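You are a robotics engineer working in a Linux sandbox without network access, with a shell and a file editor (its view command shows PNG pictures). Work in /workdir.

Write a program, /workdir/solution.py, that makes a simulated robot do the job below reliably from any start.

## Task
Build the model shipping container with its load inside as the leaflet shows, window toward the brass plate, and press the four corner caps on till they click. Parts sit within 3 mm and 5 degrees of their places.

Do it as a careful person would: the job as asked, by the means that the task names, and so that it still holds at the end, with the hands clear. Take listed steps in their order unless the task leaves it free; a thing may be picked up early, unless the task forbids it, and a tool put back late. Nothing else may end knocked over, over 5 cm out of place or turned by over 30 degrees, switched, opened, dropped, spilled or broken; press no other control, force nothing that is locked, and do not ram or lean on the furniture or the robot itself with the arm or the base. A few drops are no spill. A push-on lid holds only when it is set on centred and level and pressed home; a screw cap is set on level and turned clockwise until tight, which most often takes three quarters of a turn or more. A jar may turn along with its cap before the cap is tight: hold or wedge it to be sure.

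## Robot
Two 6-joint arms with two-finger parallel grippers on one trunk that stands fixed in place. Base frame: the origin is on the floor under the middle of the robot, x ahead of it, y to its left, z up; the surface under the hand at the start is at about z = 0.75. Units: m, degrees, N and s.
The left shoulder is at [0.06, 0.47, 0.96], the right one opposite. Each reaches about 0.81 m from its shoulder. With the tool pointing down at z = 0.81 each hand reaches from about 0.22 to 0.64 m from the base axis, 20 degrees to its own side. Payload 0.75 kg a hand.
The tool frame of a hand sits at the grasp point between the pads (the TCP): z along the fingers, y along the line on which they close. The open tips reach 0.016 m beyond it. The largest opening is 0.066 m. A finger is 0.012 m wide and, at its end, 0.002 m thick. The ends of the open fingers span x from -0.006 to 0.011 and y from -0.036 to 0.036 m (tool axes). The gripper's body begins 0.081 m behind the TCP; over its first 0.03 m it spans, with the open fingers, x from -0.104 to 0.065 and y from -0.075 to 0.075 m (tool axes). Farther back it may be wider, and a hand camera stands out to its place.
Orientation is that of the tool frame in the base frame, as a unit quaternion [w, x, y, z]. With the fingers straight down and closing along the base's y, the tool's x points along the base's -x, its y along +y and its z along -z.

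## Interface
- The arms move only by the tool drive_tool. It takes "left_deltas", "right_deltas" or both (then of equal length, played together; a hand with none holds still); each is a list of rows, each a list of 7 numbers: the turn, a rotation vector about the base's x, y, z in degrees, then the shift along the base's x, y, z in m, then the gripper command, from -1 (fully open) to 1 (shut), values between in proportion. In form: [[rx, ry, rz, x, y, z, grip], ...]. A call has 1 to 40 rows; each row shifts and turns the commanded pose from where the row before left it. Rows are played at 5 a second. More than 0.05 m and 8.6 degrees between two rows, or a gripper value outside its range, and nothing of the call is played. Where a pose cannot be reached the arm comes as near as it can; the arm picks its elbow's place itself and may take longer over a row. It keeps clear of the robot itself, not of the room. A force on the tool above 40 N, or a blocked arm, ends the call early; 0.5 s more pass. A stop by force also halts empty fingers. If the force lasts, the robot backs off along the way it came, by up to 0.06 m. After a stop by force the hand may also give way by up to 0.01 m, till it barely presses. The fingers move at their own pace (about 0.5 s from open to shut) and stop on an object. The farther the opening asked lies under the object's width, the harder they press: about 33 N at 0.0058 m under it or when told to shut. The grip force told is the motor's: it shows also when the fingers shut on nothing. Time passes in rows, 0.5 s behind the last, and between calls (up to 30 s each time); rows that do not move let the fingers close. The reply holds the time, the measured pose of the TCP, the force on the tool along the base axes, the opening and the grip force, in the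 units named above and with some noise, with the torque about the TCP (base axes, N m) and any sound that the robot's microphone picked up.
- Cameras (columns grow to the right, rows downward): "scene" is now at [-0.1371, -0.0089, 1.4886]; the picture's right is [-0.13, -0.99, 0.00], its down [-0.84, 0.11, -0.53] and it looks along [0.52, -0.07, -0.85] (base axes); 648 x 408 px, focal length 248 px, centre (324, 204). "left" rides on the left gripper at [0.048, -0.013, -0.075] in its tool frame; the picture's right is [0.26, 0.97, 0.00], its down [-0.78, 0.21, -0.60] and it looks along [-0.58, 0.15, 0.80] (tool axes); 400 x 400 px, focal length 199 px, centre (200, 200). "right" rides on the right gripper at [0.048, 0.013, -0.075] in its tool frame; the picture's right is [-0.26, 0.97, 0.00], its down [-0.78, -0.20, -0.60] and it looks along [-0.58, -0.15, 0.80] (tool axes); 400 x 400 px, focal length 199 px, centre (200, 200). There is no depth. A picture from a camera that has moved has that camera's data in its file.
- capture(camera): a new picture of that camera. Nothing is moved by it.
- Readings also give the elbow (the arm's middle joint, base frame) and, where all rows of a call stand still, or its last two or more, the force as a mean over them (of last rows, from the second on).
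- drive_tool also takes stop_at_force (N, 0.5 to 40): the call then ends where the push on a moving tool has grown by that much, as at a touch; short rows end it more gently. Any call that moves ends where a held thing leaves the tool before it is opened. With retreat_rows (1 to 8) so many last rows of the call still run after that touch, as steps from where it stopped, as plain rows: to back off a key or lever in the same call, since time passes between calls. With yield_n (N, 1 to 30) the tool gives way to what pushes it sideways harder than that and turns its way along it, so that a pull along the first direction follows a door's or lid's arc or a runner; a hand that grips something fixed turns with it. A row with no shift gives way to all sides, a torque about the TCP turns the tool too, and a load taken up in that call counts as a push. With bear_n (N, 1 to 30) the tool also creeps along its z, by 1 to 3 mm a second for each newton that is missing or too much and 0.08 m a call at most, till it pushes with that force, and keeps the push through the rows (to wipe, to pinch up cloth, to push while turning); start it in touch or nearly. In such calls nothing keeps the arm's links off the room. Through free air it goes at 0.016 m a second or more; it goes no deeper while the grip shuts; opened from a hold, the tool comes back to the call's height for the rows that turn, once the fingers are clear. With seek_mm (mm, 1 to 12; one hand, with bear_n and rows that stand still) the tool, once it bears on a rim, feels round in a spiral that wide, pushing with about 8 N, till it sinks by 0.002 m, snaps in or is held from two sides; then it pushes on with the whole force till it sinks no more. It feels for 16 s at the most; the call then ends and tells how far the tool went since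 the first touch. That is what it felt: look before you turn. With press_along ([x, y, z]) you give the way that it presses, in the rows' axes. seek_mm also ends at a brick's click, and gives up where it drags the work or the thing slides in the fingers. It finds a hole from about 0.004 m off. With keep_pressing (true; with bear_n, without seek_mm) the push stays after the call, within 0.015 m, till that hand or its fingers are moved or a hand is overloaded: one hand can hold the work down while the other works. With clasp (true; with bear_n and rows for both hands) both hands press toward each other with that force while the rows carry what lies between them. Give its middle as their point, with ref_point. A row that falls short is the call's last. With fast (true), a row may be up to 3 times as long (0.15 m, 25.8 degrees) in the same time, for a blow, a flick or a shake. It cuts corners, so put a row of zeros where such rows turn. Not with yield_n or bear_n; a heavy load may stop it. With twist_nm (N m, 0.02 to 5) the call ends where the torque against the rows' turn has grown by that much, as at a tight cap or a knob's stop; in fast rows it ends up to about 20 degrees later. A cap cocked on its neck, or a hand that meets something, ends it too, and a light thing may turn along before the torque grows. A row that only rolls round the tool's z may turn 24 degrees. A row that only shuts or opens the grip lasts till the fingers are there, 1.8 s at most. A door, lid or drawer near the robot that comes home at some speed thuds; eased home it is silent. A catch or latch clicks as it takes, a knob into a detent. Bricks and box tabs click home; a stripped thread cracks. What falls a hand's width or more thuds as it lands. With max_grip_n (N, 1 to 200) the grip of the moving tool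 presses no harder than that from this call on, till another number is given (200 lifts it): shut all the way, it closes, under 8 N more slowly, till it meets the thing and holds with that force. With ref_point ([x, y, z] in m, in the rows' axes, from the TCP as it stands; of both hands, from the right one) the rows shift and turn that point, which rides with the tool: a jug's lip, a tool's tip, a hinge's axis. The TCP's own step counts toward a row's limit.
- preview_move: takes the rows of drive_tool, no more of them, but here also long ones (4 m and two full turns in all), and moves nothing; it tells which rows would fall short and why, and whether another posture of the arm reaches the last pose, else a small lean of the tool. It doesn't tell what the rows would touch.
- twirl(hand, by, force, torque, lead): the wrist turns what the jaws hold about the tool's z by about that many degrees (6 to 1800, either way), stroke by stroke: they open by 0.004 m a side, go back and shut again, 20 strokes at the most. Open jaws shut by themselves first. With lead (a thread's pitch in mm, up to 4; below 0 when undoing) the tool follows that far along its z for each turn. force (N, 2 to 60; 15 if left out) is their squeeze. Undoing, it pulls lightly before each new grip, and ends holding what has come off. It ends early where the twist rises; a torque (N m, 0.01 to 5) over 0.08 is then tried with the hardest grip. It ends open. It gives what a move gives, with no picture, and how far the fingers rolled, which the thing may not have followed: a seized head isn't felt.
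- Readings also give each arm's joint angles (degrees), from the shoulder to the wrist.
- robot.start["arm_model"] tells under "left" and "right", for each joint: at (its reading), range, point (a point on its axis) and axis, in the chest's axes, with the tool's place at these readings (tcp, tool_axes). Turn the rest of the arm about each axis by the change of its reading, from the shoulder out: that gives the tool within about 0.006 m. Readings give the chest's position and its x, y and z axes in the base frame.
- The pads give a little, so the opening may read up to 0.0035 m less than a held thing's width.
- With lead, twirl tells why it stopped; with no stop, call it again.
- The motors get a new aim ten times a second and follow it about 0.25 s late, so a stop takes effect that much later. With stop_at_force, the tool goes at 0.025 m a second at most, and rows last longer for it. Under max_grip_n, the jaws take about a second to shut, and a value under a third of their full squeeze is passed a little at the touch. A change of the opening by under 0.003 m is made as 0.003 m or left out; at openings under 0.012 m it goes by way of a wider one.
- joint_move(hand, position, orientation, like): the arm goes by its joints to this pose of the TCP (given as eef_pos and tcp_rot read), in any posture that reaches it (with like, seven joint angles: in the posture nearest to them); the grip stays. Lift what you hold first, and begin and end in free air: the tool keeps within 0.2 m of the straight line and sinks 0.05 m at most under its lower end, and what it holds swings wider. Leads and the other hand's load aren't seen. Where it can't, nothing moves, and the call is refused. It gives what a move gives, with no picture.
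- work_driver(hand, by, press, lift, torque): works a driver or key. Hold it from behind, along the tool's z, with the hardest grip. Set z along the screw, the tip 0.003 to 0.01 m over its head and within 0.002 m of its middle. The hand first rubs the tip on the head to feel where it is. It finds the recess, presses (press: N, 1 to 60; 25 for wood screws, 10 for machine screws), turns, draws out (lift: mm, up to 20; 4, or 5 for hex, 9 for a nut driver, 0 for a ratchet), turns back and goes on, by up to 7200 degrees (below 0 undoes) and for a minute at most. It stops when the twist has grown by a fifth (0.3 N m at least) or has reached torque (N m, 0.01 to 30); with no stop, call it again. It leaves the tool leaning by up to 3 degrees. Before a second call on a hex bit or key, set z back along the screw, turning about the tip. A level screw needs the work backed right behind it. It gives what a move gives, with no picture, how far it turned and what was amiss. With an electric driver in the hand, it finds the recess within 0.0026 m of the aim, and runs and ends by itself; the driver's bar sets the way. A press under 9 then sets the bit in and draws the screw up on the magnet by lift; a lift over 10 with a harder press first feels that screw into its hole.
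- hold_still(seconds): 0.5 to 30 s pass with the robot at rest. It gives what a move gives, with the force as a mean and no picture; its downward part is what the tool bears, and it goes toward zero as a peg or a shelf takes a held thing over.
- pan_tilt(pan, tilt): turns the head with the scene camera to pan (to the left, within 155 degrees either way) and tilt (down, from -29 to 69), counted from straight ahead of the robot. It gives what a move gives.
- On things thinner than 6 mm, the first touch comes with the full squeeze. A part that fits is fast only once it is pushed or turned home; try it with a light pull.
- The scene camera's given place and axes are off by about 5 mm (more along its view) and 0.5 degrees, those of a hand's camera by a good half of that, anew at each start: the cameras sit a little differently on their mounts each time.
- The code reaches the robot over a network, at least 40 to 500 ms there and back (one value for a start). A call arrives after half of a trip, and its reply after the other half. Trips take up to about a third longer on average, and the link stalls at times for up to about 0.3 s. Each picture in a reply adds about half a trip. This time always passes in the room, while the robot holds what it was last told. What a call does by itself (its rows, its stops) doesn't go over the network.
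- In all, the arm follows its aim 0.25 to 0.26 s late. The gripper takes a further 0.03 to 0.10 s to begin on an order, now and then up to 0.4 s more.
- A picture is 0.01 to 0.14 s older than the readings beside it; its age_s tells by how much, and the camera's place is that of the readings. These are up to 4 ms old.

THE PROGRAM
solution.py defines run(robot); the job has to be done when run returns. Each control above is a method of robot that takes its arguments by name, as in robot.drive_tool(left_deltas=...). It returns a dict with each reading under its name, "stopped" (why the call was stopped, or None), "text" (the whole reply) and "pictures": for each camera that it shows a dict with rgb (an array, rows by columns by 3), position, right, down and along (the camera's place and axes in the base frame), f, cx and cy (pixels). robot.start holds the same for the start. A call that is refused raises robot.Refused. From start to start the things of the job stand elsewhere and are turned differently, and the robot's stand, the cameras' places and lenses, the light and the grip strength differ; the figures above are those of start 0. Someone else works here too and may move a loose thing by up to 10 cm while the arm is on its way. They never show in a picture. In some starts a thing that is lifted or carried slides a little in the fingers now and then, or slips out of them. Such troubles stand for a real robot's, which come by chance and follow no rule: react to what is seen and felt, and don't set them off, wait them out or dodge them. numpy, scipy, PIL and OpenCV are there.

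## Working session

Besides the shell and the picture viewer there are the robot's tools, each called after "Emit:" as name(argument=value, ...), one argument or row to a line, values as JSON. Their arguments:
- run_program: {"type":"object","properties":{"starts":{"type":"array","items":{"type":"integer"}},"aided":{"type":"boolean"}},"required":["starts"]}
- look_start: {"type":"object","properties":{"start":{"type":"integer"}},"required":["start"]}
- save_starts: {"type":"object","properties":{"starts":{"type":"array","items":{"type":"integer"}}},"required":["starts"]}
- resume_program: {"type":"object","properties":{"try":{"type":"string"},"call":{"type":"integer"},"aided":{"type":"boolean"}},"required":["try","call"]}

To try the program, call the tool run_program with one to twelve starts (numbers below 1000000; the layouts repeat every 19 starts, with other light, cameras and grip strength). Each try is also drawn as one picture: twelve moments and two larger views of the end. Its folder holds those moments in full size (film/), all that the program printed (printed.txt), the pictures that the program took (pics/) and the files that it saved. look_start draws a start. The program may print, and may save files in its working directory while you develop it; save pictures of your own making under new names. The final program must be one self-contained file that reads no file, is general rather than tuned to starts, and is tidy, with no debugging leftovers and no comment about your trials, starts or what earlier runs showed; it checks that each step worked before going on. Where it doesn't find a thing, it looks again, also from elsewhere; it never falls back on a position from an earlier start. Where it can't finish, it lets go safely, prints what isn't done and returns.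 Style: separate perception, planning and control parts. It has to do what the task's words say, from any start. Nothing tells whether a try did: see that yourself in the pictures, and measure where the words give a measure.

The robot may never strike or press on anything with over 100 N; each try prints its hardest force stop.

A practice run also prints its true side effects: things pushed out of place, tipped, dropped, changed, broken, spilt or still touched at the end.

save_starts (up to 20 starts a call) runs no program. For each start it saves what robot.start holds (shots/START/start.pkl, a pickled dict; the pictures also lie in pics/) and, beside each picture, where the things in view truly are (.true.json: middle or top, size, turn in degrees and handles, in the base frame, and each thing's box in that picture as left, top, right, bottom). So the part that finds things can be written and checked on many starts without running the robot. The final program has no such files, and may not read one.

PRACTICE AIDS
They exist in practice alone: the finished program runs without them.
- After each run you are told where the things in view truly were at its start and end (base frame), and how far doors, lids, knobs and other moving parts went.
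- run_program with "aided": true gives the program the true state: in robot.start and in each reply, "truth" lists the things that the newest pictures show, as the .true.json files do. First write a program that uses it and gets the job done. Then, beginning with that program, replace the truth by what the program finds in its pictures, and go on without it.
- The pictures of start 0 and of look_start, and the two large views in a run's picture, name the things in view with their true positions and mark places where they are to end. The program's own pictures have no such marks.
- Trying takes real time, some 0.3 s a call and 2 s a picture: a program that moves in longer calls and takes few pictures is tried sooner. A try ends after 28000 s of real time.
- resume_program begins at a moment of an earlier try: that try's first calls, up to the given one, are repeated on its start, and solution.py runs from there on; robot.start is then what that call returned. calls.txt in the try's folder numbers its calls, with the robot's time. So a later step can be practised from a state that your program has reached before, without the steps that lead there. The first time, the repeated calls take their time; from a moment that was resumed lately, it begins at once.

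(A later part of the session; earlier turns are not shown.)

View /workdir/runs/023_start82/film.png

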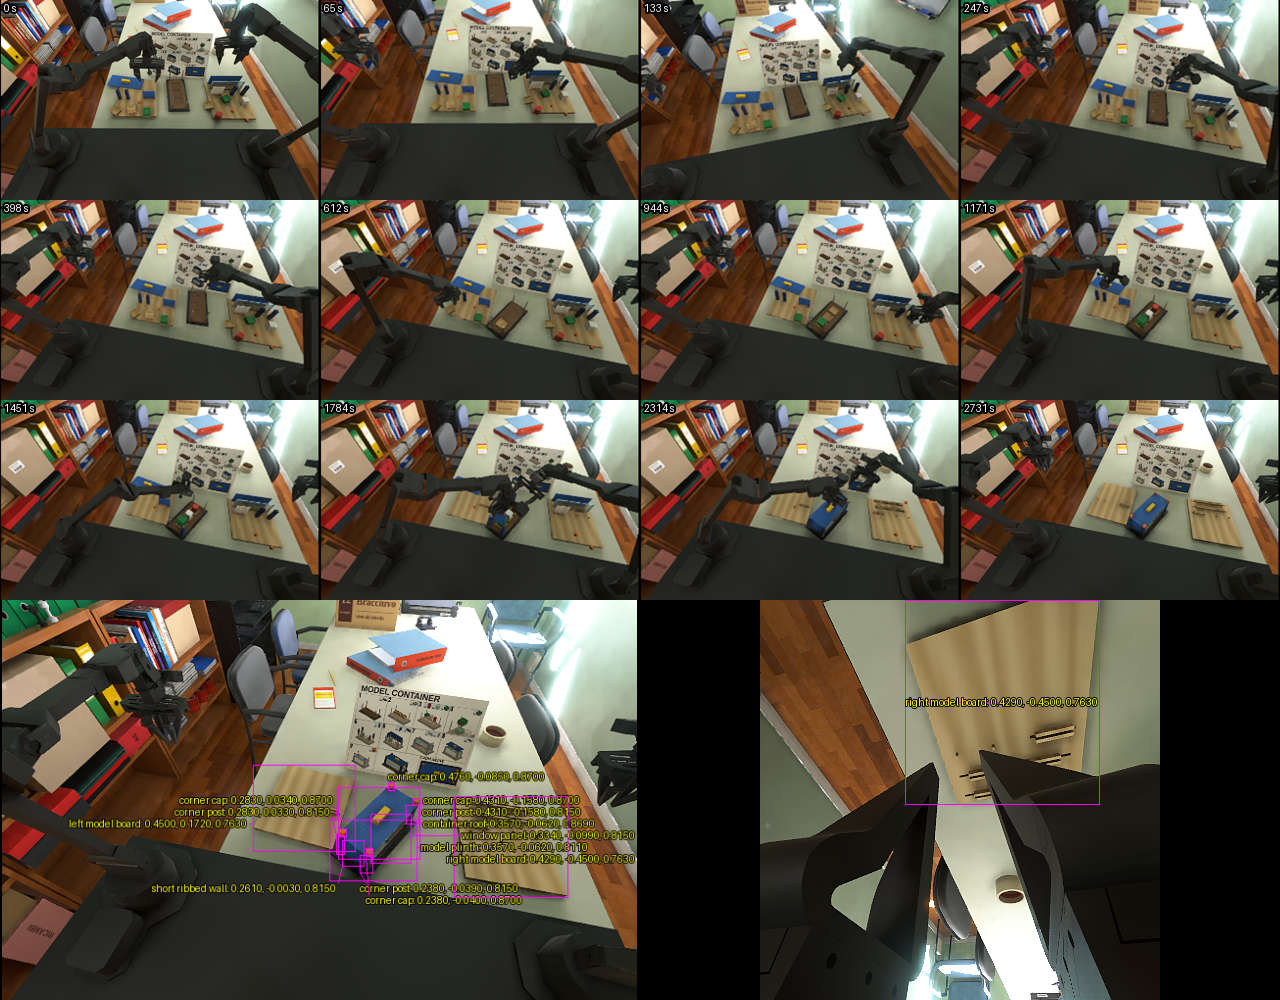

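```bash
cd /workdir && cat src/10_shape.py src/20_kit.py src/30_arm.py
```

```text
# ======================================================================================
# Geometry: shapes
# ======================================================================================

def block(half_x, half_y, low, high, x=0, y=0):
    """A box in millimetres."""
    return x - half_x, x + half_x, y - half_y, y + half_y, low, high, 1


def hollow(*measures):
    """A box that is cut out of what came before."""
    return block(*measures)[:6] + (0,)


class Shape:
    """A solid of boxes and upright cylinders, with points along the edges that a camera sees.

    Each row of `marks` holds a point, its edge's direction and the normals of the two faces there.
    Holes (x, y, radius, z) and upright stripes (x, y, low, high) only add edges.
    """

    STEP = 1.5 * MM
    PIECE = 40 * MM

    def __init__(self, blocks=(), cylinders=(), holes=(), stripes=()):
        self.cylinders = np.array(cylinders, float).reshape(-1, 5) * MM
        self.boxes, chains = np.zeros((0, 2, 3)), []
        if len(blocks):
            grid, cells = self._cells(np.array(blocks, float))
            self.boxes = self._boxes(grid, cells) * MM
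            chains = [self._line(*crease) for crease in self._creases(grid, cells)]
        for x, y, radius, low, high in self.cylinders:
            chains += [self._ring(x, y, radius, low, -Z), self._ring(x, y, radius, high, Z)]
        for x, y, radius, z in np.array(holes, float).reshape(-1, 4) * MM:
            chains.append(self._ring(x, y, radius, z, Z if z > 0 else -Z))
        for x, y, low, high in np.array(stripes, float).reshape(-1, 4) * MM:
            chains.append(self._line(np.array([x, y, low]), np.array([x, y, high]), *[Y * np.sign(y)] * 2))
        self.marks = np.vstack(chains)
        self.order = np.concatenate([np.arange(len(chain)) - len(chain) // 2 for chain in chains])
        pieces, first = [], 0
        for chain in chains:
            count = 4 if np.ptp(chain[:, 1], axis=0).any() else int(np.ceil(len(chain) * self.STEP / self.PIECE))
            pieces.append(first + np.arange(len(chain)) * count // len(chain))
            first += count
        self.pieces = np.concatenate(pieces)
        self.low, self.high = self.marks[:, 0].min(0), self.marks[:, 0].max(0)
        self.middle, self.radius = (self.low + self.high) / 2, norm(self.high - self.low) / 2
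        self.corners = np.array(list(itertools.product(*zip(self.low, self.high))))

    @staticmethod
    def _cells(blocks):
        grid = [np.unique(blocks[:, 2 * a:2 * a + 2].round(5)) for a in range(3)]
        cells = np.zeros([len(g) + 1 for g in grid], int)
        for row in blocks:
            spans = [np.searchsorted(grid[a], row[2 * a:2 * a + 2].round(5)) + 1 for a in range(3)]
            cells[tuple(slice(*span) for span in spans)] = row[6]
        return grid, cells

    @staticmethod
    def _boxes(grid, cells):
        left, boxes = cells > 0, []
        for low in np.argwhere(left):
            if left[tuple(low)]:
                high = low + 1
                for axis in (2, 1, 0):
                    step = np.eye(3, dtype=int)[axis]
                    while left[tuple(map(slice, low, high + step))].all():
                        high = high + step
                left[tuple(map(slice, low, high))] = False
                boxes.append([[grid[a][end[a] - 1] for a in range(3)] for end in (low, high)])
        return np.array(boxes)

    @staticmethod
    def _creases(grid, cells):
        """The ends of each outer edge, and the normals of its two faces."""
        for a, b, c in ((0, 1, 2), (1, 2, 0), (2, 0, 1)):
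            view = cells.transpose(b, c, a)
            outward = [(np.eye(3)[b] * u, np.eye(3)[c] * v) for u in (1, -1) for v in (1, -1)]
            for i, j in np.ndindex(len(grid[b]), len(grid[c])):
                around = view[i:i + 2, j:j + 2].reshape(4, -1)
                steps = np.diff((around.sum(0) == 1).astype(int))
                for start, end in zip(np.flatnonzero(steps > 0), np.flatnonzero(steps < 0)):
                    ends = np.zeros((2, 3))
                    ends[:, a], ends[:, b], ends[:, c] = grid[a][[start, end]], grid[b][i], grid[c][j]
                    yield (*(ends * MM), *outward[around[:, start + 1].argmax()])

    def _line(self, start, end, first, second):
        count = max(1, int(norm(end - start) / self.STEP))
        marks = np.tile([start, unit(end - start), first, second], (count, 1, 1))
        marks[:, 0] += (np.arange(count)[:, None] + 0.5) / count * (end - start)
        return marks

    def _ring(self, x, y, radius, z, face):
        angles = np.linspace(0, 2 * np.pi, max(12, int(2 * np.pi * radius / self.STEP)), endpoint=False)
        out = np.c_[np.cos(angles), np.sin(angles), 0 * angles]
        return np.stack([(x, y, z) + radius * out, np.cross(Z, out), out, 0 * out + face], 1)

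    def _flank(self, cylinder, angle, spread=0.0):
        x, y, radius, low, high = cylinder
        foot = (x, y, 0) + radius * rot(Z * angle)[:, 0]
        return self._line(foot + Z * low, foot + Z * high, *[rot(Z * (angle + d))[:, 0] for d in (-spread, spread)])

    def edges(self, eye, stride):
        """Every so many marks and their piece numbers, with the cylinders' outlines as the eye sees them."""
        keep = self.order % stride == 0
        marks, pieces = [self.marks[keep]], [self.pieces[keep]]
        for cylinder in self.cylinders:
            dx, dy = eye[:2] - cylinder[:2]
            if np.hypot(dx, dy) > 1.2 * cylinder[2]:
                for sign in (-1, 1):
                    angle = np.arctan2(dy, dx) + sign * np.arccos(cylinder[2] / np.hypot(dx, dy))
                    marks.append(self._flank(cylinder, angle)[stride // 2::stride])
                    pieces.append(np.full(len(marks[-1]), self.pieces[-1] + len(marks)))
        return np.vstack(marks), np.concatenate(pieces)

    def sketch(self, count):
        """About so many marks for any view, and which of them show only as part of the outline."""
        flanks = [self._flank(cylinder, angle, 18 * DEG)
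                  for cylinder in self.cylinders for angle in np.arange(10) * 36 * DEG]
        marks = np.vstack([self.marks] + flanks)
        chosen = np.unique((np.arange(count) + 0.5) * len(marks) // count).astype(int)
        return marks[chosen], chosen >= len(self.marks)

    def filling(self, count, depth):
        """So many points spread through the solid, at least that deep in it."""
        spread = (np.arange(1, 200 * count)[:, None] * [0.8191725, 0.6710436, 0.5497005]) % 1
        points = self.low + spread * (self.high - self.low)
        return points[self.distance(points) < -depth][:count]

    def hides(self, eye, points, margin=0.0):
        """Whether the solid, grown by the margin, lies between the eye and each point."""
        rays = points - eye
        rays[np.abs(rays) < 1e-12] = 1e-12
        least = 0.05 * MM / norm(rays, 1)[:, None]
        hidden = np.zeros(len(points), bool)
        if len(self.boxes):
            enter, leave = 0.0, 1.0
            for a in range(3):
                first = (self.boxes[:, 0, a] - margin - eye[a]) / rays[:, a:a + 1]
                second = (self.boxes[:, 1, a] + margin - eye[a]) / rays[:, a:a + 1]
                enter = np.maximum(enter, np.minimum(first, second))
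                leave = np.minimum(leave, np.maximum(first, second))
            hidden |= (leave - enter > least).any(1)
        for x, y, radius, low, high in self.cylinders:
            start = eye[:2] - (x, y)
            a, b = (rays[:, :2] ** 2).sum(1), rays[:, :2] @ start
            root = np.sqrt(np.maximum(b * b - a * (start @ start - (radius + margin - 0.02 * MM) ** 2), 0))
            first, second = (low - margin - eye[2]) / rays[:, 2], (high + margin - eye[2]) / rays[:, 2]
            enter = np.maximum(np.maximum((-b - root) / a, np.minimum(first, second)), 0)
            leave = np.minimum(np.minimum((-b + root) / a, np.maximum(first, second)), 1)
            hidden |= leave - enter > least[:, 0]
        return hidden

    def distance(self, points):
        """How far each point is from the solid; below zero inside."""
        result = np.full(len(points), np.inf)
        if len(self.boxes):
            out = np.maximum(self.boxes[:, 0] - points[:, None], points[:, None] - self.boxes[:, 1])
            result = (norm(np.maximum(out, 0), 2) + np.minimum(out.max(2), 0)).min(1)
        for x, y, radius, low, high in self.cylinders:
            side = np.hypot(points[:, 0] - x, points[:, 1] - y) - radius
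            end = np.maximum(low - points[:, 2], points[:, 2] - high)
            inside = np.minimum(np.maximum(side, end), 0)
            result = np.minimum(result, np.hypot(np.maximum(side, 0), np.maximum(end, 0)) + inside)
        return result


# ======================================================================================
# Geometry: the kit. Each origin is the middle of the thing's underside.
# ======================================================================================

TABLE = 0.75
RACK_FLOOR = TABLE + 4 * MM
RODS = [(x, y) for x in (-113, 113) for y in (-43, 43)]
ROD_TOP = 122 * MM


class Kind:
    """One sort of thing: how many there are, their colour and shape, and how they are gripped.

    folds: in how many turns about its axis it looks alike (0 if it is round).
    cue: a colour and a height on the axis where that shows.
    tipped: by how many degrees it may lie tipped over. reversible: whether both ends are alike.
    grip: the height on the axis where the pads take it, and its width there, in millimetres.
    solid: a simpler shape to keep clear of. squeeze: the most force that the fingers may use, in newtons.
    """

    def __init__(self, name, count, colour, folds, shape, grip=(0, 0), cue=None, tipped=(), reversible=False,
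                 solid=None, squeeze=200):
        self.name, self.count, self.colour, self.folds, self.shape = name, count, colour, folds, shape
        self.height, self.solid, self.reversible, self.squeeze = shape.high[2], solid or shape, reversible, squeeze
        self.grip_height, self.width = np.array(grip) * MM
        self.cue = cue or (colour, self.height / 2)
        self.sketches = {count: shape.sketch(count) for count in (60, 200)}
        self.filling, self.bulk = shape.filling(24, 1 * MM), self.solid.filling(24, 1 * MM)
        self.stances, self.leanings = [self.resting(rot(Y * angle * DEG)) for angle in (0, *tipped)], []
        ends = [np.eye(4), pose(Z * self.height, rot(Y * np.pi))][:1 + reversible]
        self.turns = np.array([end @ turn(Z * 2 * np.pi * share / (folds or 24))
                               for end in ends for share in range(folds or 24)])

    def resting(self, matrix):
        """The pose with that rotation in which the thing rests on the origin, its middle above it."""
        middle, lowest = matrix @ self.shape.middle, (self.shape.marks[:, 0] @ matrix[2]).min()
        return pose((-middle[0], -middle[1], -lowest if matrix[2, 2] < 1 else 0), matrix)


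def panel(name, colour, half_length, glazed=False, bars=()):
    plate = block(half_length, 1.9, 0, 84)
    shape = Shape([plate] + [hollow(half_length - 9, 1.9, 4.5, 79.5)] * glazed,
                  stripes=[(x + side, y, 8, 38) for x in bars for side in (-0.9, 0.9) for y in (-1.9, 1.9)])
    kind = Kind(name, 1, colour, 2, shape, grip=(72, 3.8), cue=(colour, 82 * MM if glazed else 50 * MM),
                solid=Shape([plate]), squeeze=22 if glazed else 200)
    kind.leanings = [kind.resting(rot(X * angle * DEG)) for angle in (-40, -20, 20, 40, 62, 90)]
    kind.rack = Shape([block(0.8 * half_length, 2.7, 8, 20, 0, y) for y in (-5.3, 5.3)])
    return kind


PLINTH = Kind("plinth", 1, "plinth", 2, Shape(
    [block(134.6, 65.5, 0.5, 12.7), block(121.9, 51.9, 12.7, 22.7)]
    + [hollow(25.8, 25.8, 17.7, 22.7, x, 0) for x in (-64, 0, 64)]
    + [block(2.85, 2.85, 22.7, 107.4, x, y) for x, y in RODS],
    [(x, y, 2.8, 107.4, 121.5) for x, y in RODS]), cue=("plinth", 18 * MM))
ROD = Kind("rod", 4, "plinth", 4, Shape([block(2.85, 2.85, 22.7, 107.4)]), grip=(44, 5.7))
BOARD = Kind("board", 2, "wood", 2, Shape([block(150, 130, 0, 12)]))
PALLET = Kind("pallet", 3, "wood", 4, Shape([block(24.9, 24.9, 0, 16), hollow(18.85, 18.85, 11, 16)]),
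              grip=(13.5, 49.8), tipped=(90, 180))
BIN = Kind("bin", 2, "green", 4, Shape(
    [block(18, 18, 0, 4.5), block(21.8, 21.8, 4.5, 33), hollow(18.85, 18.85, 29, 33)]),
    grip=(23, 43.6), tipped=(90, 180), squeeze=14)
MARBLE = Kind("marble block", 1, "white", 4, Shape([block(17.8, 17.8, 0, 46)]), grip=(33, 35.6), tipped=(90,),
              reversible=True)
DRUM = Kind("drum", 1, "red", 0, Shape(cylinders=[(0, 0, 17.6, 0, 48)]), grip=(33, 35.2), tipped=(90,),
            reversible=True)
POST = Kind("post", 4, "blue", 4, Shape(
    [block(8.85, 8.85, 0, 85), hollow(3.4, 3.4, 0, 85)]
    + [hollow(2.6, 2.25, 0, 85, 0, y) for y in (-6.75, 6.75)]
    + [hollow(2.25, 2.6, 0, 85, x, 0) for x in (-6.75, 6.75)]),
    grip=(70, 17.7), tipped=(90,), reversible=True, solid=Shape([block(8.85, 8.85, 0, 85)]))
POST.rack = Shape([block(3, 3, 0, 16)])
SHORT_WALL, LONG_WALL = panel("short wall", "blue", 37.4), panel("long wall", "blue", 107.4)
DOOR, WINDOW = panel("door", "ivory", 37.4, bars=(-22, -9, 9, 22)), panel("window", "sky", 107.4, glazed=True)
ROOF = Kind("roof", 1, "blue", 2, Shape(
    [block(122, 52, 0, 4), block(30, 10, 4, 22)], holes=[(x, y, 3.4, 4) for x, y in RODS]),
    grip=(14, 20), cue=("yellow", 14 * MM))
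CAP = Kind("cap", 4, "orange", 0, Shape(cylinders=[(0, 0, 8.35, 0, 13.5)]), grip=(8.7, 16.7), tipped=(90,))
WALLS = (SHORT_WALL, LONG_WALL, DOOR, WINDOW)
PARTS = (ROOF, LONG_WALL, WINDOW, SHORT_WALL, BIN, DRUM, POST, DOOR, MARBLE, CAP, PALLET)


# ======================================================================================
# Geometry: the arms
# ======================================================================================

SIDES = {"left": 1, "right": -1}
UPPER_ARM, FOREARM, WRIST_TO_TOOL = np.array([0.06, 0, 0.3]), 0.3, 0.2
JOINT_RANGE = np.array([[-60, -60, 30, -150, 15, -170], [100, 67, 165, 150, 122, 170]]) * DEG
CAMERA_MOUNT = {"left": pose((0.0482, -0.0127, -0.0744), rot(np.array([-31.15, -23.95, 72.45]) * DEG)),
                "right": pose((0.0482, 0.0127, -0.0744), rot(np.array([-25.69, -33.38, 100.81]) * DEG))}
WIDEST = 66 * MM
PADS = np.array([3, 0, 10]) * MM
# Sections through a finger along the tool's z: height, span in x and thickness, in millimetres.
FINGER = np.array([(16, -2, 8.5, 2), (-10, -8, 14, 8), (-44, -15, 23, 17), (-56, -17, 31, 20), (-72, -18, 28, 20)])


def about(axis, angles):
    """Rotation matrices about one of the three axes."""
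    result = np.zeros(np.shape(angles) + (3, 3))
    b, c = (axis + 1) % 3, (axis + 2) % 3
    result[..., axis, axis] = 1
    result[..., b, b] = result[..., c, c] = np.cos(angles)
    result[..., c, b] = np.sin(angles)
    result[..., b, c] = -np.sin(angles)
    return result


class Chain:
    """The links of one arm, from the shoulder to the tool."""

    def __init__(self, side):
        self.side = side
        self.shoulder = np.array([0.06, 0.47 * side, 0.96])

    def forward(self, joints):
        """The tool's pose, and a point on each joint's axis with that axis."""
        upper = about(2, -self.side * joints[0]) @ about(1, joints[1])
        fore = upper @ about(1, joints[2] - np.pi / 2)
        bend = fore @ about(0, -self.side * joints[3]) @ about(1, joints[4])
        hand = bend @ about(0, -self.side * joints[5]) @ about(1, np.pi / 2)
        elbow = self.shoulder + upper @ UPPER_ARM
        wrist = elbow + FOREARM * fore[:, 0]
        points = np.array([self.shoulder, self.shoulder, elbow, wrist, wrist, wrist])
        axes = np.array([-self.side * Z, upper[:, 1], upper[:, 1], -self.side * fore[:, 0], bend[:, 1],
                         -self.side * bend[:, 0]])
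        return pose(wrist + WRIST_TO_TOOL * hand[:, 2], hand), points, axes

    def tool(self, joints):
        return self.forward(joints)[0]

    def jacobian(self, joints):
        """How each joint turns the tool and shifts the TCP, along the base's axes."""
        tool, points, axes = self.forward(joints)
        return np.c_[axes, np.cross(axes, tool[:3, 3] - points)].T

    def fit(self, joints, tool):
        """The joint angles that agree best with two rounded readings: of the joints and of the tool's pose."""
        first, weights = self.tool(joints), np.array([1, 1, 1, 17, 17, 17])
        error = np.r_[rot_vector(tool @ inverse(first)), (tool - first)[:3, 3]] * weights
        rows = self.jacobian(joints) * weights[:, None]
        return joints + np.linalg.solve(rows.T @ rows + np.eye(6), rows.T @ error)

    def solve(self, tools):
        """The joint angles for one or many tool poses, with the elbow up; a straight arm if too far."""
        wrist = tools[..., :3, 3] - WRIST_TO_TOOL * tools[..., :3, 2] - self.shoulder
        reach, upper, offset = norm(wrist, -1), norm(UPPER_ARM), np.arctan2(UPPER_ARM[2], UPPER_ARM[0])
        azimuth = np.arctan2(wrist[..., 1], wrist[..., 0])
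        lift = np.arccos(np.clip((upper ** 2 + reach ** 2 - FOREARM ** 2) / (2 * upper * reach), -1, 1))
        fold = np.arccos(np.clip((reach ** 2 - upper ** 2 - FOREARM ** 2) / (2 * upper * FOREARM), -1, 1))
        shoulder, elbow = offset - np.arcsin(wrist[..., 2] / reach) - lift, fold + np.pi / 2 - offset
        fore = about(2, azimuth) @ about(1, shoulder + elbow - np.pi / 2)
        rest = np.swapaxes(fore, -1, -2) @ tools[..., :3, :3] @ about(1, -np.pi / 2)
        return np.stack([-self.side * azimuth, shoulder, elbow,
                         -self.side * np.arctan2(rest[..., 1, 0], -rest[..., 2, 0]),
                         np.arccos(np.clip(rest[..., 0, 0], -1, 1)),
                         -self.side * np.arctan2(rest[..., 0, 1], rest[..., 0, 2])], -1)


def finger_corners(opening):
    """The corners of each of the two fingers, in the tool's frame."""
    corners = np.array([(x, y, z) for z, *span, thickness in FINGER for x in span for y in (0, thickness)]) * MM
    return [(corners + Y * opening / 2) * (1, sign, 1) for sign in (1, -1)]


@functools.lru_cache(maxsize=None)
def gripper_shape(opening):
    """The gripper as the other arm meets and sees it, at an opening in whole millimetres."""
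    fingers = [block(half, thickness / 2, low, high, x, sign * (opening + thickness) / 2) for sign in (-1, 1)
               for half, x, thickness, low, high in ((7, 3, 5, 3, 16), (11, 3, 8, -10, 3), (15, 4, 13, -27, -10))]
    body = [block(22, opening / 2 + 19, -70, -27, 5), block(20, 75, -105, -70, 2), block(86, 28, -130, -70, -18)]
    return Shape(fingers + body, [(0, 0, 42, -240, -105)])


FOREARM_SHAPE = Shape(cylinders=[(0, 0, 38, 0, 330)])
```

```bash
cd /workdir && cat src/40_belief.py src/50_picture.py src/55_search.py
```

```text
# ======================================================================================
# Perception: one Kalman filter over the arms' errors, the cameras' mounts and all things
# ======================================================================================

def spread(tilt, yaw, across, up):
    """Standard deviations for the six entries of a twist, from degrees and millimetres."""
    return np.array([tilt * DEG, tilt * DEG, yaw * DEG, across * MM, across * MM, up * MM])


class Frame:
    """A pose relative to a parent frame (None is the base), with its six entries in the filter."""

    def __init__(self, parent, local):
        self.parent, self.local, self.slot = parent, local, None

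    @property
    def pose(self):
        return self.local if self.parent is None else self.parent.pose @ self.local

    def jacobian(self, size):
        """How the filter's entries move this frame, as a twist in the base frame."""
        result = np.zeros((6, size)) if self.parent is None else self.parent.jacobian(size)
        result[:, self.slot] += adjoint(self.pose)
        return result

    def state(self):
        return self.local

    def correct(self, start, change):
        self.local = nudge(start, change)


class Thing(Frame):
    """A thing that is measured. worth: how well the pictures bore it out when it was found.

    sure: whether its place is known well. missed: how many pictures in a row have failed to show it there.
    width: how far apart the fingers are that hold it.
    """

    def __init__(self, kind, local):
        super().__init__(None, local)
        self.kind, self.shape, self.solid = kind, kind.shape, kind.solid
        self.worth, self.sure, self.missed, self.width = 0.0, False, 0, kind.width

    @property
    def middle(self):
        return apply(self.pose, self.shape.middle)


class Fixture:
    """Something in the way that is not measured."""

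    def __init__(self, shape, place):
        self.shape, self.solid, self.pose = shape, shape, place


class Linkage:
    """Where an arm's links put the tool, given the readings and the errors of its joints and base."""

    def __init__(self, chain):
        self.chain, self.joints, self.errors, self.slot = chain, np.zeros(6), np.zeros(9), None

    @property
    def pose(self):
        return self.pose_at(self.joints)

    def pose_at(self, joints):
        return shifted(self.chain.tool(joints + self.errors[:6]), self.errors[6:])

    def joints_for(self, tools):
        tools = np.array(tools)
        tools[..., :3, 3] -= self.errors[6:]
        return self.chain.solve(tools) - self.errors[:6]

    def jacobian(self, size):
        _, points, axes = self.chain.forward(self.joints + self.errors[:6])
        result = np.zeros((6, size))
        result[:, self.slot] = np.c_[np.c_[axes, np.cross(points + self.errors[6:], axes)].T, np.eye(6)[:, 3:]]
        return result

    def state(self):
        return self.errors

    def correct(self, start, change):
        self.errors = start + change


class Hand(Frame):
    """The true tool frame: the linkage's, but for a small error that changes with the posture."""

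    WOBBLE = spread(0.1, 0.1, 0.3, 0.3)

    def __init__(self, name):
        super().__init__(Linkage(Chain(SIDES[name])), np.eye(4))
        self.name, self.opening = name, WIDEST
        self.camera = Frame(self, CAMERA_MOUNT[name])

    def pose_at(self, joints):
        return self.parent.pose_at(joints) @ self.local

    def joints_for(self, tools):
        return self.parent.joints_for(tools @ inverse(self.local))

    def limbs(self):
        elbow, wrist = self.parent.chain.forward(self.parent.joints + self.parent.errors[:6])[1][2:4]
        return [Fixture(gripper_shape(round(self.opening / MM)), self.pose),
                Fixture(FOREARM_SHAPE, pose(wrist, turn_onto(Z, elbow - wrist)))]


class Belief:
    """What is known of the robot and the things, and how well."""

    def __init__(self):
        self.cov, self.members, self.things, self.fixtures = np.zeros((0, 0)), [], [], []
        self.table_sides = np.array([[-1.0, 0, 0.25]])
        self.hands = {name: Hand(name) for name in SIDES}
        for hand in self.hands.values():
            self.enter(hand.parent, np.r_[np.array([1.3, 0.6, 0.6, 2.6, 1.8, 2.6]) * DEG, [1.2 * MM] * 3])
            self.enter(hand, hand.WOBBLE)
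            self.enter(hand.camera, spread(0.35, 0.35, 2.5, 3))

    def enter(self, member, sigmas):
        size = len(self.cov)
        member.slot = slice(size, size + len(sigmas))
        self.cov = np.pad(self.cov, (0, len(sigmas)))
        self.members.append(member)
        self.reset(member, sigmas)
        return member

    def add(self, kind, place, sigmas):
        self.things.append(self.enter(Thing(kind, place), sigmas))
        return self.things[-1]

    def remove(self, thing):
        self.things.remove(thing)
        self.members.remove(thing)
        self.cov = np.delete(np.delete(self.cov, thing.slot, 0), thing.slot, 1)
        for member in self.members:
            if member.slot.start > thing.slot.start:
                member.slot = slice(member.slot.start - 6, member.slot.stop - 6)

    def save(self):
        return self.cov.copy(), list(self.things), [(member, member.state()) for member in self.members]

    def restore(self, saved):
        """Takes back the measurements made and the things added since the state was saved."""
        self.cov, self.things, self.members = saved[0].copy(), list(saved[1]), [member for member, _ in saved[2]]
        for member, state in saved[2]:
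            member.correct(state, np.zeros(member.slot.stop - member.slot.start))

    @contextlib.contextmanager
    def trial(self):
        saved = self.save()
        try:
            yield
        finally:
            self.restore(saved)

    def all(self, kind):
        return [thing for thing in self.things if thing.kind is kind]

    def other(self, hand):
        return next(other for other in self.hands.values() if other is not hand)

    def held(self, hand):
        return next((thing for thing in self.things if thing.parent is hand), None)

    def bodies(self, hand=None):
        """All things and fixtures, and the arm that this hand may meet."""
        return self.things + self.fixtures + (self.other(hand).limbs() if hand else [])

    def table_room(self, points):
        """How far inside the table's edge each point lies."""
        return -(points[:, :2] @ self.table_sides[:, :2].T + self.table_sides[:, 2]).max(1)

    def reset(self, member, sigmas):
        self.cov[member.slot] = self.cov[:, member.slot] = 0
        self.loosen(member, sigmas)

    def loosen(self, member, sigmas, axes=None):
        """Adds doubt along the member's own axes, or along those of a pose in the base frame."""
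        root = np.diag(sigmas) if axes is None else adjoint(inverse(member.pose) @ axes) * sigmas
        self.cov[member.slot, member.slot] += root @ root.T

    def put(self, thing, parent, place, sigmas):
        """Takes the thing to be at that place in the base frame, riding on the parent."""
        thing.parent, thing.local = parent, place if parent is None else inverse(parent.pose) @ place
        self.reset(thing, sigmas)

    def reframe(self, thing, step):
        """Turns the frame of a thing by one of the turns that leave it looking the same."""
        change = np.eye(len(self.cov))
        change[thing.slot, thing.slot] = adjoint(inverse(step))
        thing.local, self.cov = thing.local @ step, change @ self.cov @ change.T

    def read(self, hand, joints, opening):
        """Takes new readings of an arm; the farther it went, the less is known of its wobble."""
        kept = np.exp(-norm((joints - hand.parent.joints) * [5, 5, 4, 2, 2, 1.5]))
        hand.parent.joints, hand.opening = joints, opening
        hand.local = blend(np.eye(4), hand.local, kept)
        self.cov[hand.slot] *= kept
        self.cov[:, hand.slot] *= kept
        self.loosen(hand, hand.WOBBLE * np.sqrt(1 - kept ** 2))

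    def relation(self, frame, other):
        """How the filter's entries move the frame against another, as a twist along its own axes."""
        size = len(self.cov)
        return adjoint(inverse(frame.pose)) @ (frame.jacobian(size) - (other.jacobian(size) if other else 0))

    def doubt(self, frame, other):
        rows = self.relation(frame, other)
        return rows @ self.cov @ rows.T

    def update(self, camera, measure, rounds, hints=()):
        """An iterated update. measure(round) gives (thing, information, pull) against the camera.

        Hints are (thing, twist) pairs: where a search found things, for the first round to start from.
        """
        starts, change = [member.state() for member in self.members], np.zeros(len(self.cov))
        shrink = 0
        for step in range(-1 if hints else 0, rounds):
            firm = np.diag(spread(0.3, 0.3, 0.3, 0.3) ** -2)
            found = [(thing, firm, firm @ twist) for thing, twist in hints] if step < 0 else measure(step)
            if not found:
                break
            rows = np.vstack([self.relation(thing, camera) for thing, _, _ in found])
            information = block_diag(*[item[1] for item in found])
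            pull = np.concatenate([item[2] for item in found]) + information @ rows @ change
            reach = self.cov @ rows.T
            gain = reach @ np.linalg.inv(np.eye(len(rows)) + information @ rows @ reach)
            change, shrink = gain @ pull, gain @ information @ reach.T
            for member, start in zip(self.members, starts):
                member.correct(start, change[member.slot])
        self.cov = self.cov - shrink
        self.cov = (self.cov + self.cov.T) / 2

    def pin(self, thing, place, sigmas, against=None):
        """Takes it as measured that the thing is at that place, with these errors along the base's axes."""
        axes = block_diag(place[:3, :3], place[:3, :3])
        information = axes.T @ np.diag(sigmas ** -2.0) @ axes
        self.update(against, lambda step: [(thing, information, information @ twist_between(thing.pose, place))], 2)


# ======================================================================================
# Perception: pictures
# ======================================================================================

def convex_hides(corners, eye, points, margin):
    """Whether the hull of the corners, grown by the margin, lies between the eye and each point."""
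    planes = ConvexHull(corners).equations
    height, slope = planes[:, :3] @ eye + planes[:, 3] - margin, (points - eye) @ planes[:, :3].T
    crossing = -height / np.where(np.abs(slope) < 1e-12, 1e-12, slope)
    enter = np.where(slope < 0, crossing, 0).max(1)
    return np.where(slope >= 0, crossing, 1).min(1).clip(max=1) > np.maximum(enter, 0)


def shrunk(image, size):
    return cv2.erode(image, np.ones((size, size), np.uint8), borderValue=0)


class Picture:
    """One picture with the frame of its camera, its edges and its colours."""

    # For each colour: the middle and the spread of log(red/green), log(blue/green) and log(brightness),
    # all counted from those of the table top.
    COLOURS = {
        "table": ((0, 0.03, 0), (0.05, 0.08, 0.55)),
        "wood": ((0.19, -0.25, -0.2), (0.05, 0.1, 0.5)),
        "plinth": ((0.17, -0.05, -0.8), (0.15, 0.15, 0.45)),
        "green": ((-0.75, -0.4, -0.5), (0.3, 0.2, 0.8)),
        "red": ((1.15, 0, -0.2), (0.3, 0.18, 0.7)),
        "orange": ((0.7, -0.7, 0.05), (0.2, 0.35, 0.3)),
        "blue": ((-0.28, 0.55, -0.7), (0.25, 0.17, 0.8)),
        "sky": ((-0.16, 0.25, 0), (0.09, 0.07, 0.45)),
        "white": ((0.01, 0.11, 0.1), (0.04, 0.045, 0.35)),
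        "ivory": ((0.09, 0.03, -0.1), (0.045, 0.06, 0.45)),
        "yellow": ((0.22, -1.2, -0.1), (0.12, 0.45, 0.8)),
    }

    def __init__(self, data, camera, hand=None):
        self.rgb, self.camera, self.hand = np.asarray(data["rgb"], np.uint8), camera, hand
        self.focal, self.centre = data["f"], np.array([data["cx"], data["cy"]]) - 0.55
        self.size = np.array(self.rgb.shape[1::-1])
        self.fingers, self.cache, self.white, self.mount = [], {}, None, np.eye(4)
        self.pose, self.free = camera.pose, shrunk(np.ones(self.rgb.shape[:2], np.uint8), 7)
        if hand:
            self.joints, self.opening = hand.parent.joints, hand.opening
            self.mask_fingers()

    def mask_fingers(self):
        """Marks what the fingers hide, anew whenever the camera's mount is known better."""
        if self.hand and norm(self.mount[:3, 3] - self.camera.local[:3, 3]) > 0.5 * MM:
            self.mount, self.cache = self.camera.local, {}
            self.fingers = [apply(inverse(self.mount), corners) for corners in finger_corners(self.opening)]
            free = np.ones(self.rgb.shape[:2], np.uint8)
            for corners in self.fingers:
                cv2.fillConvexPoly(free, cv2.convexHull(np.int32(self.pixels(corners).clip(-9000, 9000))), 0)
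            self.free = shrunk(free, 7)

    def pixels(self, seen):
        """The pixels of points given in the camera's frame."""
        return self.focal * seen[..., :2] / np.maximum(seen[..., 2:], 2 * MM) + self.centre

    def project(self, points):
        return self.pixels(apply(inverse(self.pose), points))

    def covers(self, middles, radius):
        """Whether balls of that radius reach into the picture, near enough to be made out."""
        seen = apply(inverse(self.pose), middles)
        inside = (np.abs(seen[:, :2]) < seen[:, 2:] * self.size / 2 / self.focal + radius).all(1)
        return inside & (norm(seen, 1) < (0.45 + radius if self.hand else 2))

    def lookup(self, image, points):
        """An image's values at the pixels of these points of the base frame, and whether each is in view."""
        column, row = np.int32(self.project(points) + 0.5).clip(0, self.size - 1).T
        return image[row, column], self.free[row, column]

    def shows(self, points):
        return self.covers(points, 0) * self.lookup(self.free, points)[1].astype(float)

    def cached(self, key, make):
        """An image that is made once and kept in whole hundredths."""
        if key not in self.cache:
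            self.cache[key] = np.int8(np.rint(100 * make()).clip(-127, 127))
        return self.cache[key]

    @functools.lru_cache(maxsize=2)
    def smooth(self):
        return cv2.GaussianBlur(np.float32(self.rgb) / 255, (0, 0), 0.6)

    @functools.lru_cache(maxsize=2)
    def tints(self):
        logs = np.log(self.smooth() + 0.02)
        return np.dstack([logs[..., 0] - logs[..., 1], logs[..., 2] - logs[..., 1],
                          np.maximum(np.maximum(logs[..., 0], logs[..., 1]), logs[..., 2])])

    def table_tint(self):
        """The tint of the table top: the commonest pale colour where the table should be."""
        grid = np.mgrid[0.28:0.62:0.008, -0.45:0.45:0.008, TABLE:TABLE + 1].reshape(3, -1).T
        tints, seen = self.lookup(self.tints(), grid)
        tints = tints[(seen > 0) & (np.abs(tints[:, :2] + 0.08) < 0.25).all(1) & (tints[:, 2] > -1.3)]
        if len(tints) < 60:
            return None
        near = cKDTree(tints[:, :2]).query_ball_point(tints[::5, :2], 0.03)
        return np.median(tints[max(near, key=len)], 0)

    def colour(self, name):
        """How well each pixel fits the colour, from 0 to 100."""
        def make():
            middle, width = np.float32(self.COLOURS[name])
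            away = ((self.tints() - np.float32(self.white + middle)) / width) ** 2 @ np.float32([1, 1, 1]) / 3
            return 1 / (1 + away * away * away)
        return self.cached(name, make)

    def ridges(self, blur):
        """Thin edges as doubled directions, so that both senses of an edge add up, blurred by so many pixels."""
        def thin():
            image = np.sqrt(self.smooth())
            dx, dy = cv2.Sobel(image, -1, 1, 0) / 8, cv2.Sobel(image, -1, 0, 1) / 8
            field = np.dstack([(dy * dy - dx * dx).sum(2), -2 * (dx * dy).sum(2)])
            power = norm(field, 2) + 1e-9
            crest = power / cv2.dilate(power, np.ones((3, 3), np.uint8))
            return field * (crest * self.free / (power + 0.02 ** 2))[..., None]

        def blurred():
            return cv2.GaussianBlur(np.float32(self.cached("thin", thin)), (0, 0), blur) * (0.5 + blur) / 100
        return self.cached(blur, blurred)

    def profiles(self, pixels, normals, reach):
        """How clear the contrast is across edges, in half pixels out to the reach on either side."""
        steps = np.arange(-reach - 1, reach + 1.1, 0.5)
        across = pixels[:, None] + steps[:, None] * normals[:, None]
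        colours = 0
        for along in (-1.5, 0, 1.5):
            spots = np.float32(across + along * normals[:, None, ::-1] * (1, -1))
            colours = colours + cv2.remap(self.smooth(), spots, None, cv2.INTER_CUBIC) / 3
        return steps[1:-1], norm(colours[:, 2:] - colours[:, :-2], 2) / (0.02 + 0.06 * colours.mean((1, 2))[:, None])


def balanced_mean(values, tangents):
    """A mean over edge points in which the long edges do not outvote those that run another way."""
    ways = np.abs(tangents).argmax(1)
    return np.average(values, weights=1 / np.maximum(np.bincount(ways), 50)[ways])


class Trace:
    """The visible edge points of a thing in a picture, and how far from them the picture's edges lie."""

    def __init__(self, picture, thing, others):
        self.picture, self.thing = picture, thing
        place, shape = thing.pose, thing.shape
        eye = apply(inverse(place), picture.pose[:3, 3])
        pixel = max(norm(eye - shape.middle) - shape.radius / 2, 0.05) / picture.focal
        marks, pieces = shape.edges(eye, int(np.clip(round(4 * pixel / shape.STEP), 1, 8)))
        self.points, self.tangents, self.pieces = marks[:, 0], marks[:, 1], pieces
        self.locate()
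        self.keep((self.seen[:, 2] > 0.02) & (self.length > 0.2)
                  & (np.abs(self.pixels - picture.size / 2) < picture.size / 2 - 6).all(1))
        self.keep(~shape.hides(eye, self.points))
        for corners in picture.fingers:
            margin = 0.3 * MM if thing.parent is picture.hand else 1.5 * MM
            self.keep(~convex_hides(corners, np.zeros(3), self.seen, margin))
        for other in others:
            if other is not thing and len(self.points):
                back = inverse(other.pose) @ place
                there, points = apply(back, eye), apply(back, self.points)
                if self.passes(there - other.shape.middle, points - there, other.shape.radius):
                    self.keep(~other.solid.hides(there, points, -0.5 * MM))
        self.crowded = np.zeros(len(self.points))
        self.fit, self.pixel = 0.0, pixel

    @staticmethod
    def passes(start, rays, radius):
        share = (-(rays @ start) / (rays ** 2).sum(1)).clip(0, 1)
        return (norm(start + share[:, None] * rays, 1) < radius + 2 * MM).any()

    def keep(self, chosen):
        for name in ("points", "tangents", "pieces", "seen", "pixels", "normals", "length", "rows"):
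            setattr(self, name, getattr(self, name)[chosen])

    def locate(self):
        """Projects the points, and works out how a twist of the thing moves them across their edges."""
        view = inverse(self.picture.pose) @ self.thing.pose
        self.seen = apply(view, self.points)
        depth = np.maximum(self.seen[:, 2:], 2 * MM)
        slopes, along = self.seen[:, :2] / depth, self.tangents @ view[:3, :3].T
        along = along[:, :2] - slopes * along[:, 2:]
        self.length = norm(along, 1) + 1e-9
        self.pixels = self.picture.pixels(self.seen)
        self.normals = along[:, ::-1] * (-1, 1) / self.length[:, None]
        pull = np.c_[self.normals, -(self.normals * slopes).sum(1)] @ view[:3, :3] * self.picture.focal / depth
        self.rows = np.c_[np.cross(self.points, pull), pull]

    def match(self, reach):
        """The offset to the best edge within reach of each point, and how clear that edge is."""
        steps, clear = self.picture.profiles(self.pixels, self.normals, reach)
        peak = (clear[:, 1:-1] >= clear[:, :-2]) & (clear[:, 1:-1] > clear[:, 2:])
        merit = peak * np.minimum(clear[:, 1:-1], 2) * np.exp(-1.4 * (steps[1:-1] / reach) ** 2)
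        best, each = merit.argmax(1) + 1, np.arange(len(merit))
        before, top, after = (clear[each, best + shift] for shift in (-1, 0, 1))
        offsets = steps[best] + 0.25 * np.clip((after - before) / np.maximum(2 * top - before - after, 1e-9), -1, 1)
        return offsets, peak.any(1) * np.clip(1.5 * top - 0.5, 0, 1)

    def measure(self, reach):
        """The information on the thing's twist, and the pull on it. Points of one piece share an error."""
        self.locate()
        self.offsets, self.clarity = self.match(reach)
        self.hits = self.clarity * (np.abs(self.offsets) < 0.8 + 0.3 * MM / self.pixel)
        self.fit = balanced_mean(self.hits, self.tangents) if self.thing.kind in (PLINTH, BOARD) else self.hits.mean()
        weights = self.clarity / (1 + (self.offsets / (0.3 * reach)) ** 2) ** 2 / 0.4 ** 2
        members = self.pieces == np.unique(self.pieces)[:, None]
        shared = 0.2 ** 2 + (0.12 * MM / self.pixel) ** 2 + 0.8 ** 2 * (members @ self.crowded) / members.sum(1)
        totals = (members * weights) @ np.c_[self.rows, self.offsets]
        both = self.rows.T @ (weights[:, None] * np.c_[self.rows, self.offsets])
        both -= totals[:, :6].T @ (totals / (members @ weights + 1 / shared)[:, None])
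        return self.thing, both[:, :6], both[:, 6]


def mark_crowded(traces):
    """Marks points that have a parallel edge so near that the two blur together."""
    pixels, normals = (np.vstack([getattr(trace, name) for trace in traces]) for name in ("pixels", "normals"))
    first, second = cKDTree(pixels).query_pairs(4.0, output_type="ndarray").T
    gap = np.abs(((pixels[first] - pixels[second]) * normals[first]).sum(1))
    near = (np.abs((normals[first] * normals[second]).sum(1)) > 0.95) & (gap > 0.5) & (gap < 2.8)
    crowded = np.zeros(len(pixels))
    crowded[first[near]] = crowded[second[near]] = 1
    for trace, part in zip(traces, np.split(crowded, np.cumsum([len(trace.points) for trace in traces]))):
        trace.crowded = part


# ======================================================================================
# Perception: searching pictures for the pose of a thing
# ======================================================================================

RANDOM = np.random.default_rng(1)


def judge(picture, kind, poses, blur, count):
    """For each pose, sums of evidence and of weight: edges, colour inside, colour just outside."""
    marks, outline_only = kind.sketches[count]
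    points, tangents, first, second = np.float32(marks).transpose(1, 0, 2)
    views = np.float32(inverse(picture.pose) @ poses)
    turns, shifts = views[:, :3, :3].transpose(1, 0, 2).reshape(-1, 3), views[:, :3, 3].T[..., None]
    eyes = -np.einsum("nij,ni->nj", views[:, :3, :3], views[:, :3, 3])
    width, height = picture.size

    def land(local):
        x, y, z = (turns @ np.float32(local).T).reshape(3, len(poses), -1) + shifts
        near = 1 / np.maximum(z, 0.01)
        x, y = x * near, y * near
        column = (x * picture.focal + float(picture.centre[0] + 0.5)).clip(0, width - 1).astype(np.int32)
        row = (y * picture.focal + float(picture.centre[1] + 0.5)).clip(0, height - 1).astype(np.int32)
        index = row * int(width) + column
        return x, y, near, index, picture.free.take(index) * (z > 0.02)

    fronts = [eyes @ normals.T > (points * normals).sum(1) for normals in (first, second)]
    outline = fronts[0] ^ fronts[1]
    x, y, near, index, free = land(points)
    dx, dy, dz = (turns @ tangents.T).reshape(3, len(poses), -1)
    dx, dy = dx - x * dz, dy - y * dz
    length = np.sqrt(dx * dx + dy * dy) + 1e-6
    weight = (outline | (fronts[0] & ~outline_only)) * free * near
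    field = picture.ridges(blur).reshape(-1, 2).take(index, 0).astype(np.float32)
    sums = [(weight * (field[..., 0] * (dx * dx - dy * dy) + 2 * field[..., 1] * dx * dy) / length).sum(1) / count,
            (weight * length).sum(1) / count]
    colour = picture.colour(kind.colour)
    for local, chosen in ((kind.filling, 1), (points[::2] + 3 * MM * (first + second)[::2], outline[:, ::2])):
        _, _, near, index, free = land(local)
        weight = chosen * free * near / len(local)
        sums += [(weight * colour.take(index)).sum(1), weight.sum(1)]
    return np.array(sums)


def merit(pictures, kind, poses, blur, count=60):
    """How well each pose of a thing explains the pictures."""
    sums, middles = np.zeros((6, len(poses))), poses[:, :3] @ np.r_[kind.shape.middle, 1]
    for picture in pictures:
        shown = np.flatnonzero(picture.covers(middles, kind.shape.radius))
        for first in range(0, len(shown), 1500):
            chosen = shown[first:first + 1500]
            sums[:, chosen] += judge(picture, kind, poses[chosen], blur, count)
    edges, inside, outside = sums[::2] / 100 / (sums[1::2] + [[0.4], [0.6], [0.2]])
    return edges + 0.5 * inside - (0 if kind is PALLET else 0.35) * outside


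def nudged(start, twists):
    steps = np.tile(np.eye(4), (len(twists), 1, 1))
    steps[:, :3, :3], steps[:, :3, 3] = Rotation.from_rotvec(twists[:, :3]).as_matrix(), twists[:, 3:]
    return start @ steps


def anneal(pictures, kind, start, root, blur, count):
    """The best pose near the start and its merit; root @ root.T is the covariance of the twist to it.

    The steps are measured in pixels and shrink together with the blur of the edges.
    """
    points = kind.sketches[60][0][:, 0]
    probes = nudged(start, np.vstack([np.zeros(6), 0.01 * root.T]))
    moves = []
    for picture in pictures:
        pixels = np.array([picture.project(apply(probe, points)) for probe in probes])
        shown = picture.lookup(picture.free, apply(start, points))[1] > 0
        moves.append((pixels[1:, shown] - pixels[0, shown]).reshape(6, -1) / 0.01)
    moves = np.hstack(moves)
    squares, directions = np.linalg.eigh(moves @ moves.T / max(moves.shape[1], 1))
    best, steps = np.zeros((1, 6)), np.eye(6)
    levels = [level for level in (6, 4, 2.5) if level <= blur] + [1.6, 1.6, 1, 1, 1]
    for number, level in enumerate(levels):
        noise = RANDOM.standard_normal((count * (1 if number else 3), 6)) @ steps.T
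        tries = np.vstack([best, best[np.arange(len(noise)) % len(best)] + noise])
        merits = merit(pictures, kind, nudged(start, tries @ root.T), level, 60 if level > 3 else 200)
        order = np.argsort(0.003 * (tries ** 2).sum(1) - merits)
        best, left = tries[order[:max(3, count // (10 + 3 * number))]], len(levels) - number
        steps = directions / np.sqrt(4 + squares.clip(0) / (level * min(0.5, 0.1 * left)) ** 2)
    return nudge(start, root @ best[0]), merits[order[0]]


def align(traces, base, root):
    """The twist of a base under which the edges of all these things, which ride on it, best meet the picture's."""
    rows = np.vstack([trace.rows @ adjoint(inverse(trace.thing.pose) @ base.pose) for trace in traces]) @ root
    pixels, normals = (np.vstack([getattr(trace, name) for trace in traces]) for name in ("pixels", "normals"))
    steps, clear = traces[0].picture.profiles(pixels, normals, 30)
    crests = np.float32((clear >= cv2.dilate(clear, np.ones((1, 3)))) * np.clip(1.5 * clear - 0.5, 0, 1))
    best = np.zeros((1, 6))
    for blur, stride, count, kept in (4, 1, 4000, 40), (2, 0.12, 2000, 12), (1.2, 0.04, 600, 1):
        field = np.minimum(2.5 * blur * cv2.GaussianBlur(crests, (0, 1), blur), 1)
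        tries = np.vstack([best, best[np.arange(count) % len(best)] + stride * RANDOM.standard_normal((count, 6))])
        columns = np.int32(2 * (tries @ rows.T - steps[0]) + 0.5).clip(0, len(steps) - 1)
        best = tries[np.argsort(0.003 * (tries ** 2).sum(1) - field[np.arange(len(rows)), columns].mean(1))[:kept]]
    return root @ best[0]


def root_of(cov):
    values, vectors = np.linalg.eigh(cov)
    return vectors * np.sqrt(values.clip(0))


def about_middle(kind, sigmas):
    """A root of the covariance for turns about a thing's middle rather than its origin."""
    return adjoint(pose(kind.shape.middle)) @ np.diag(sigmas)
```

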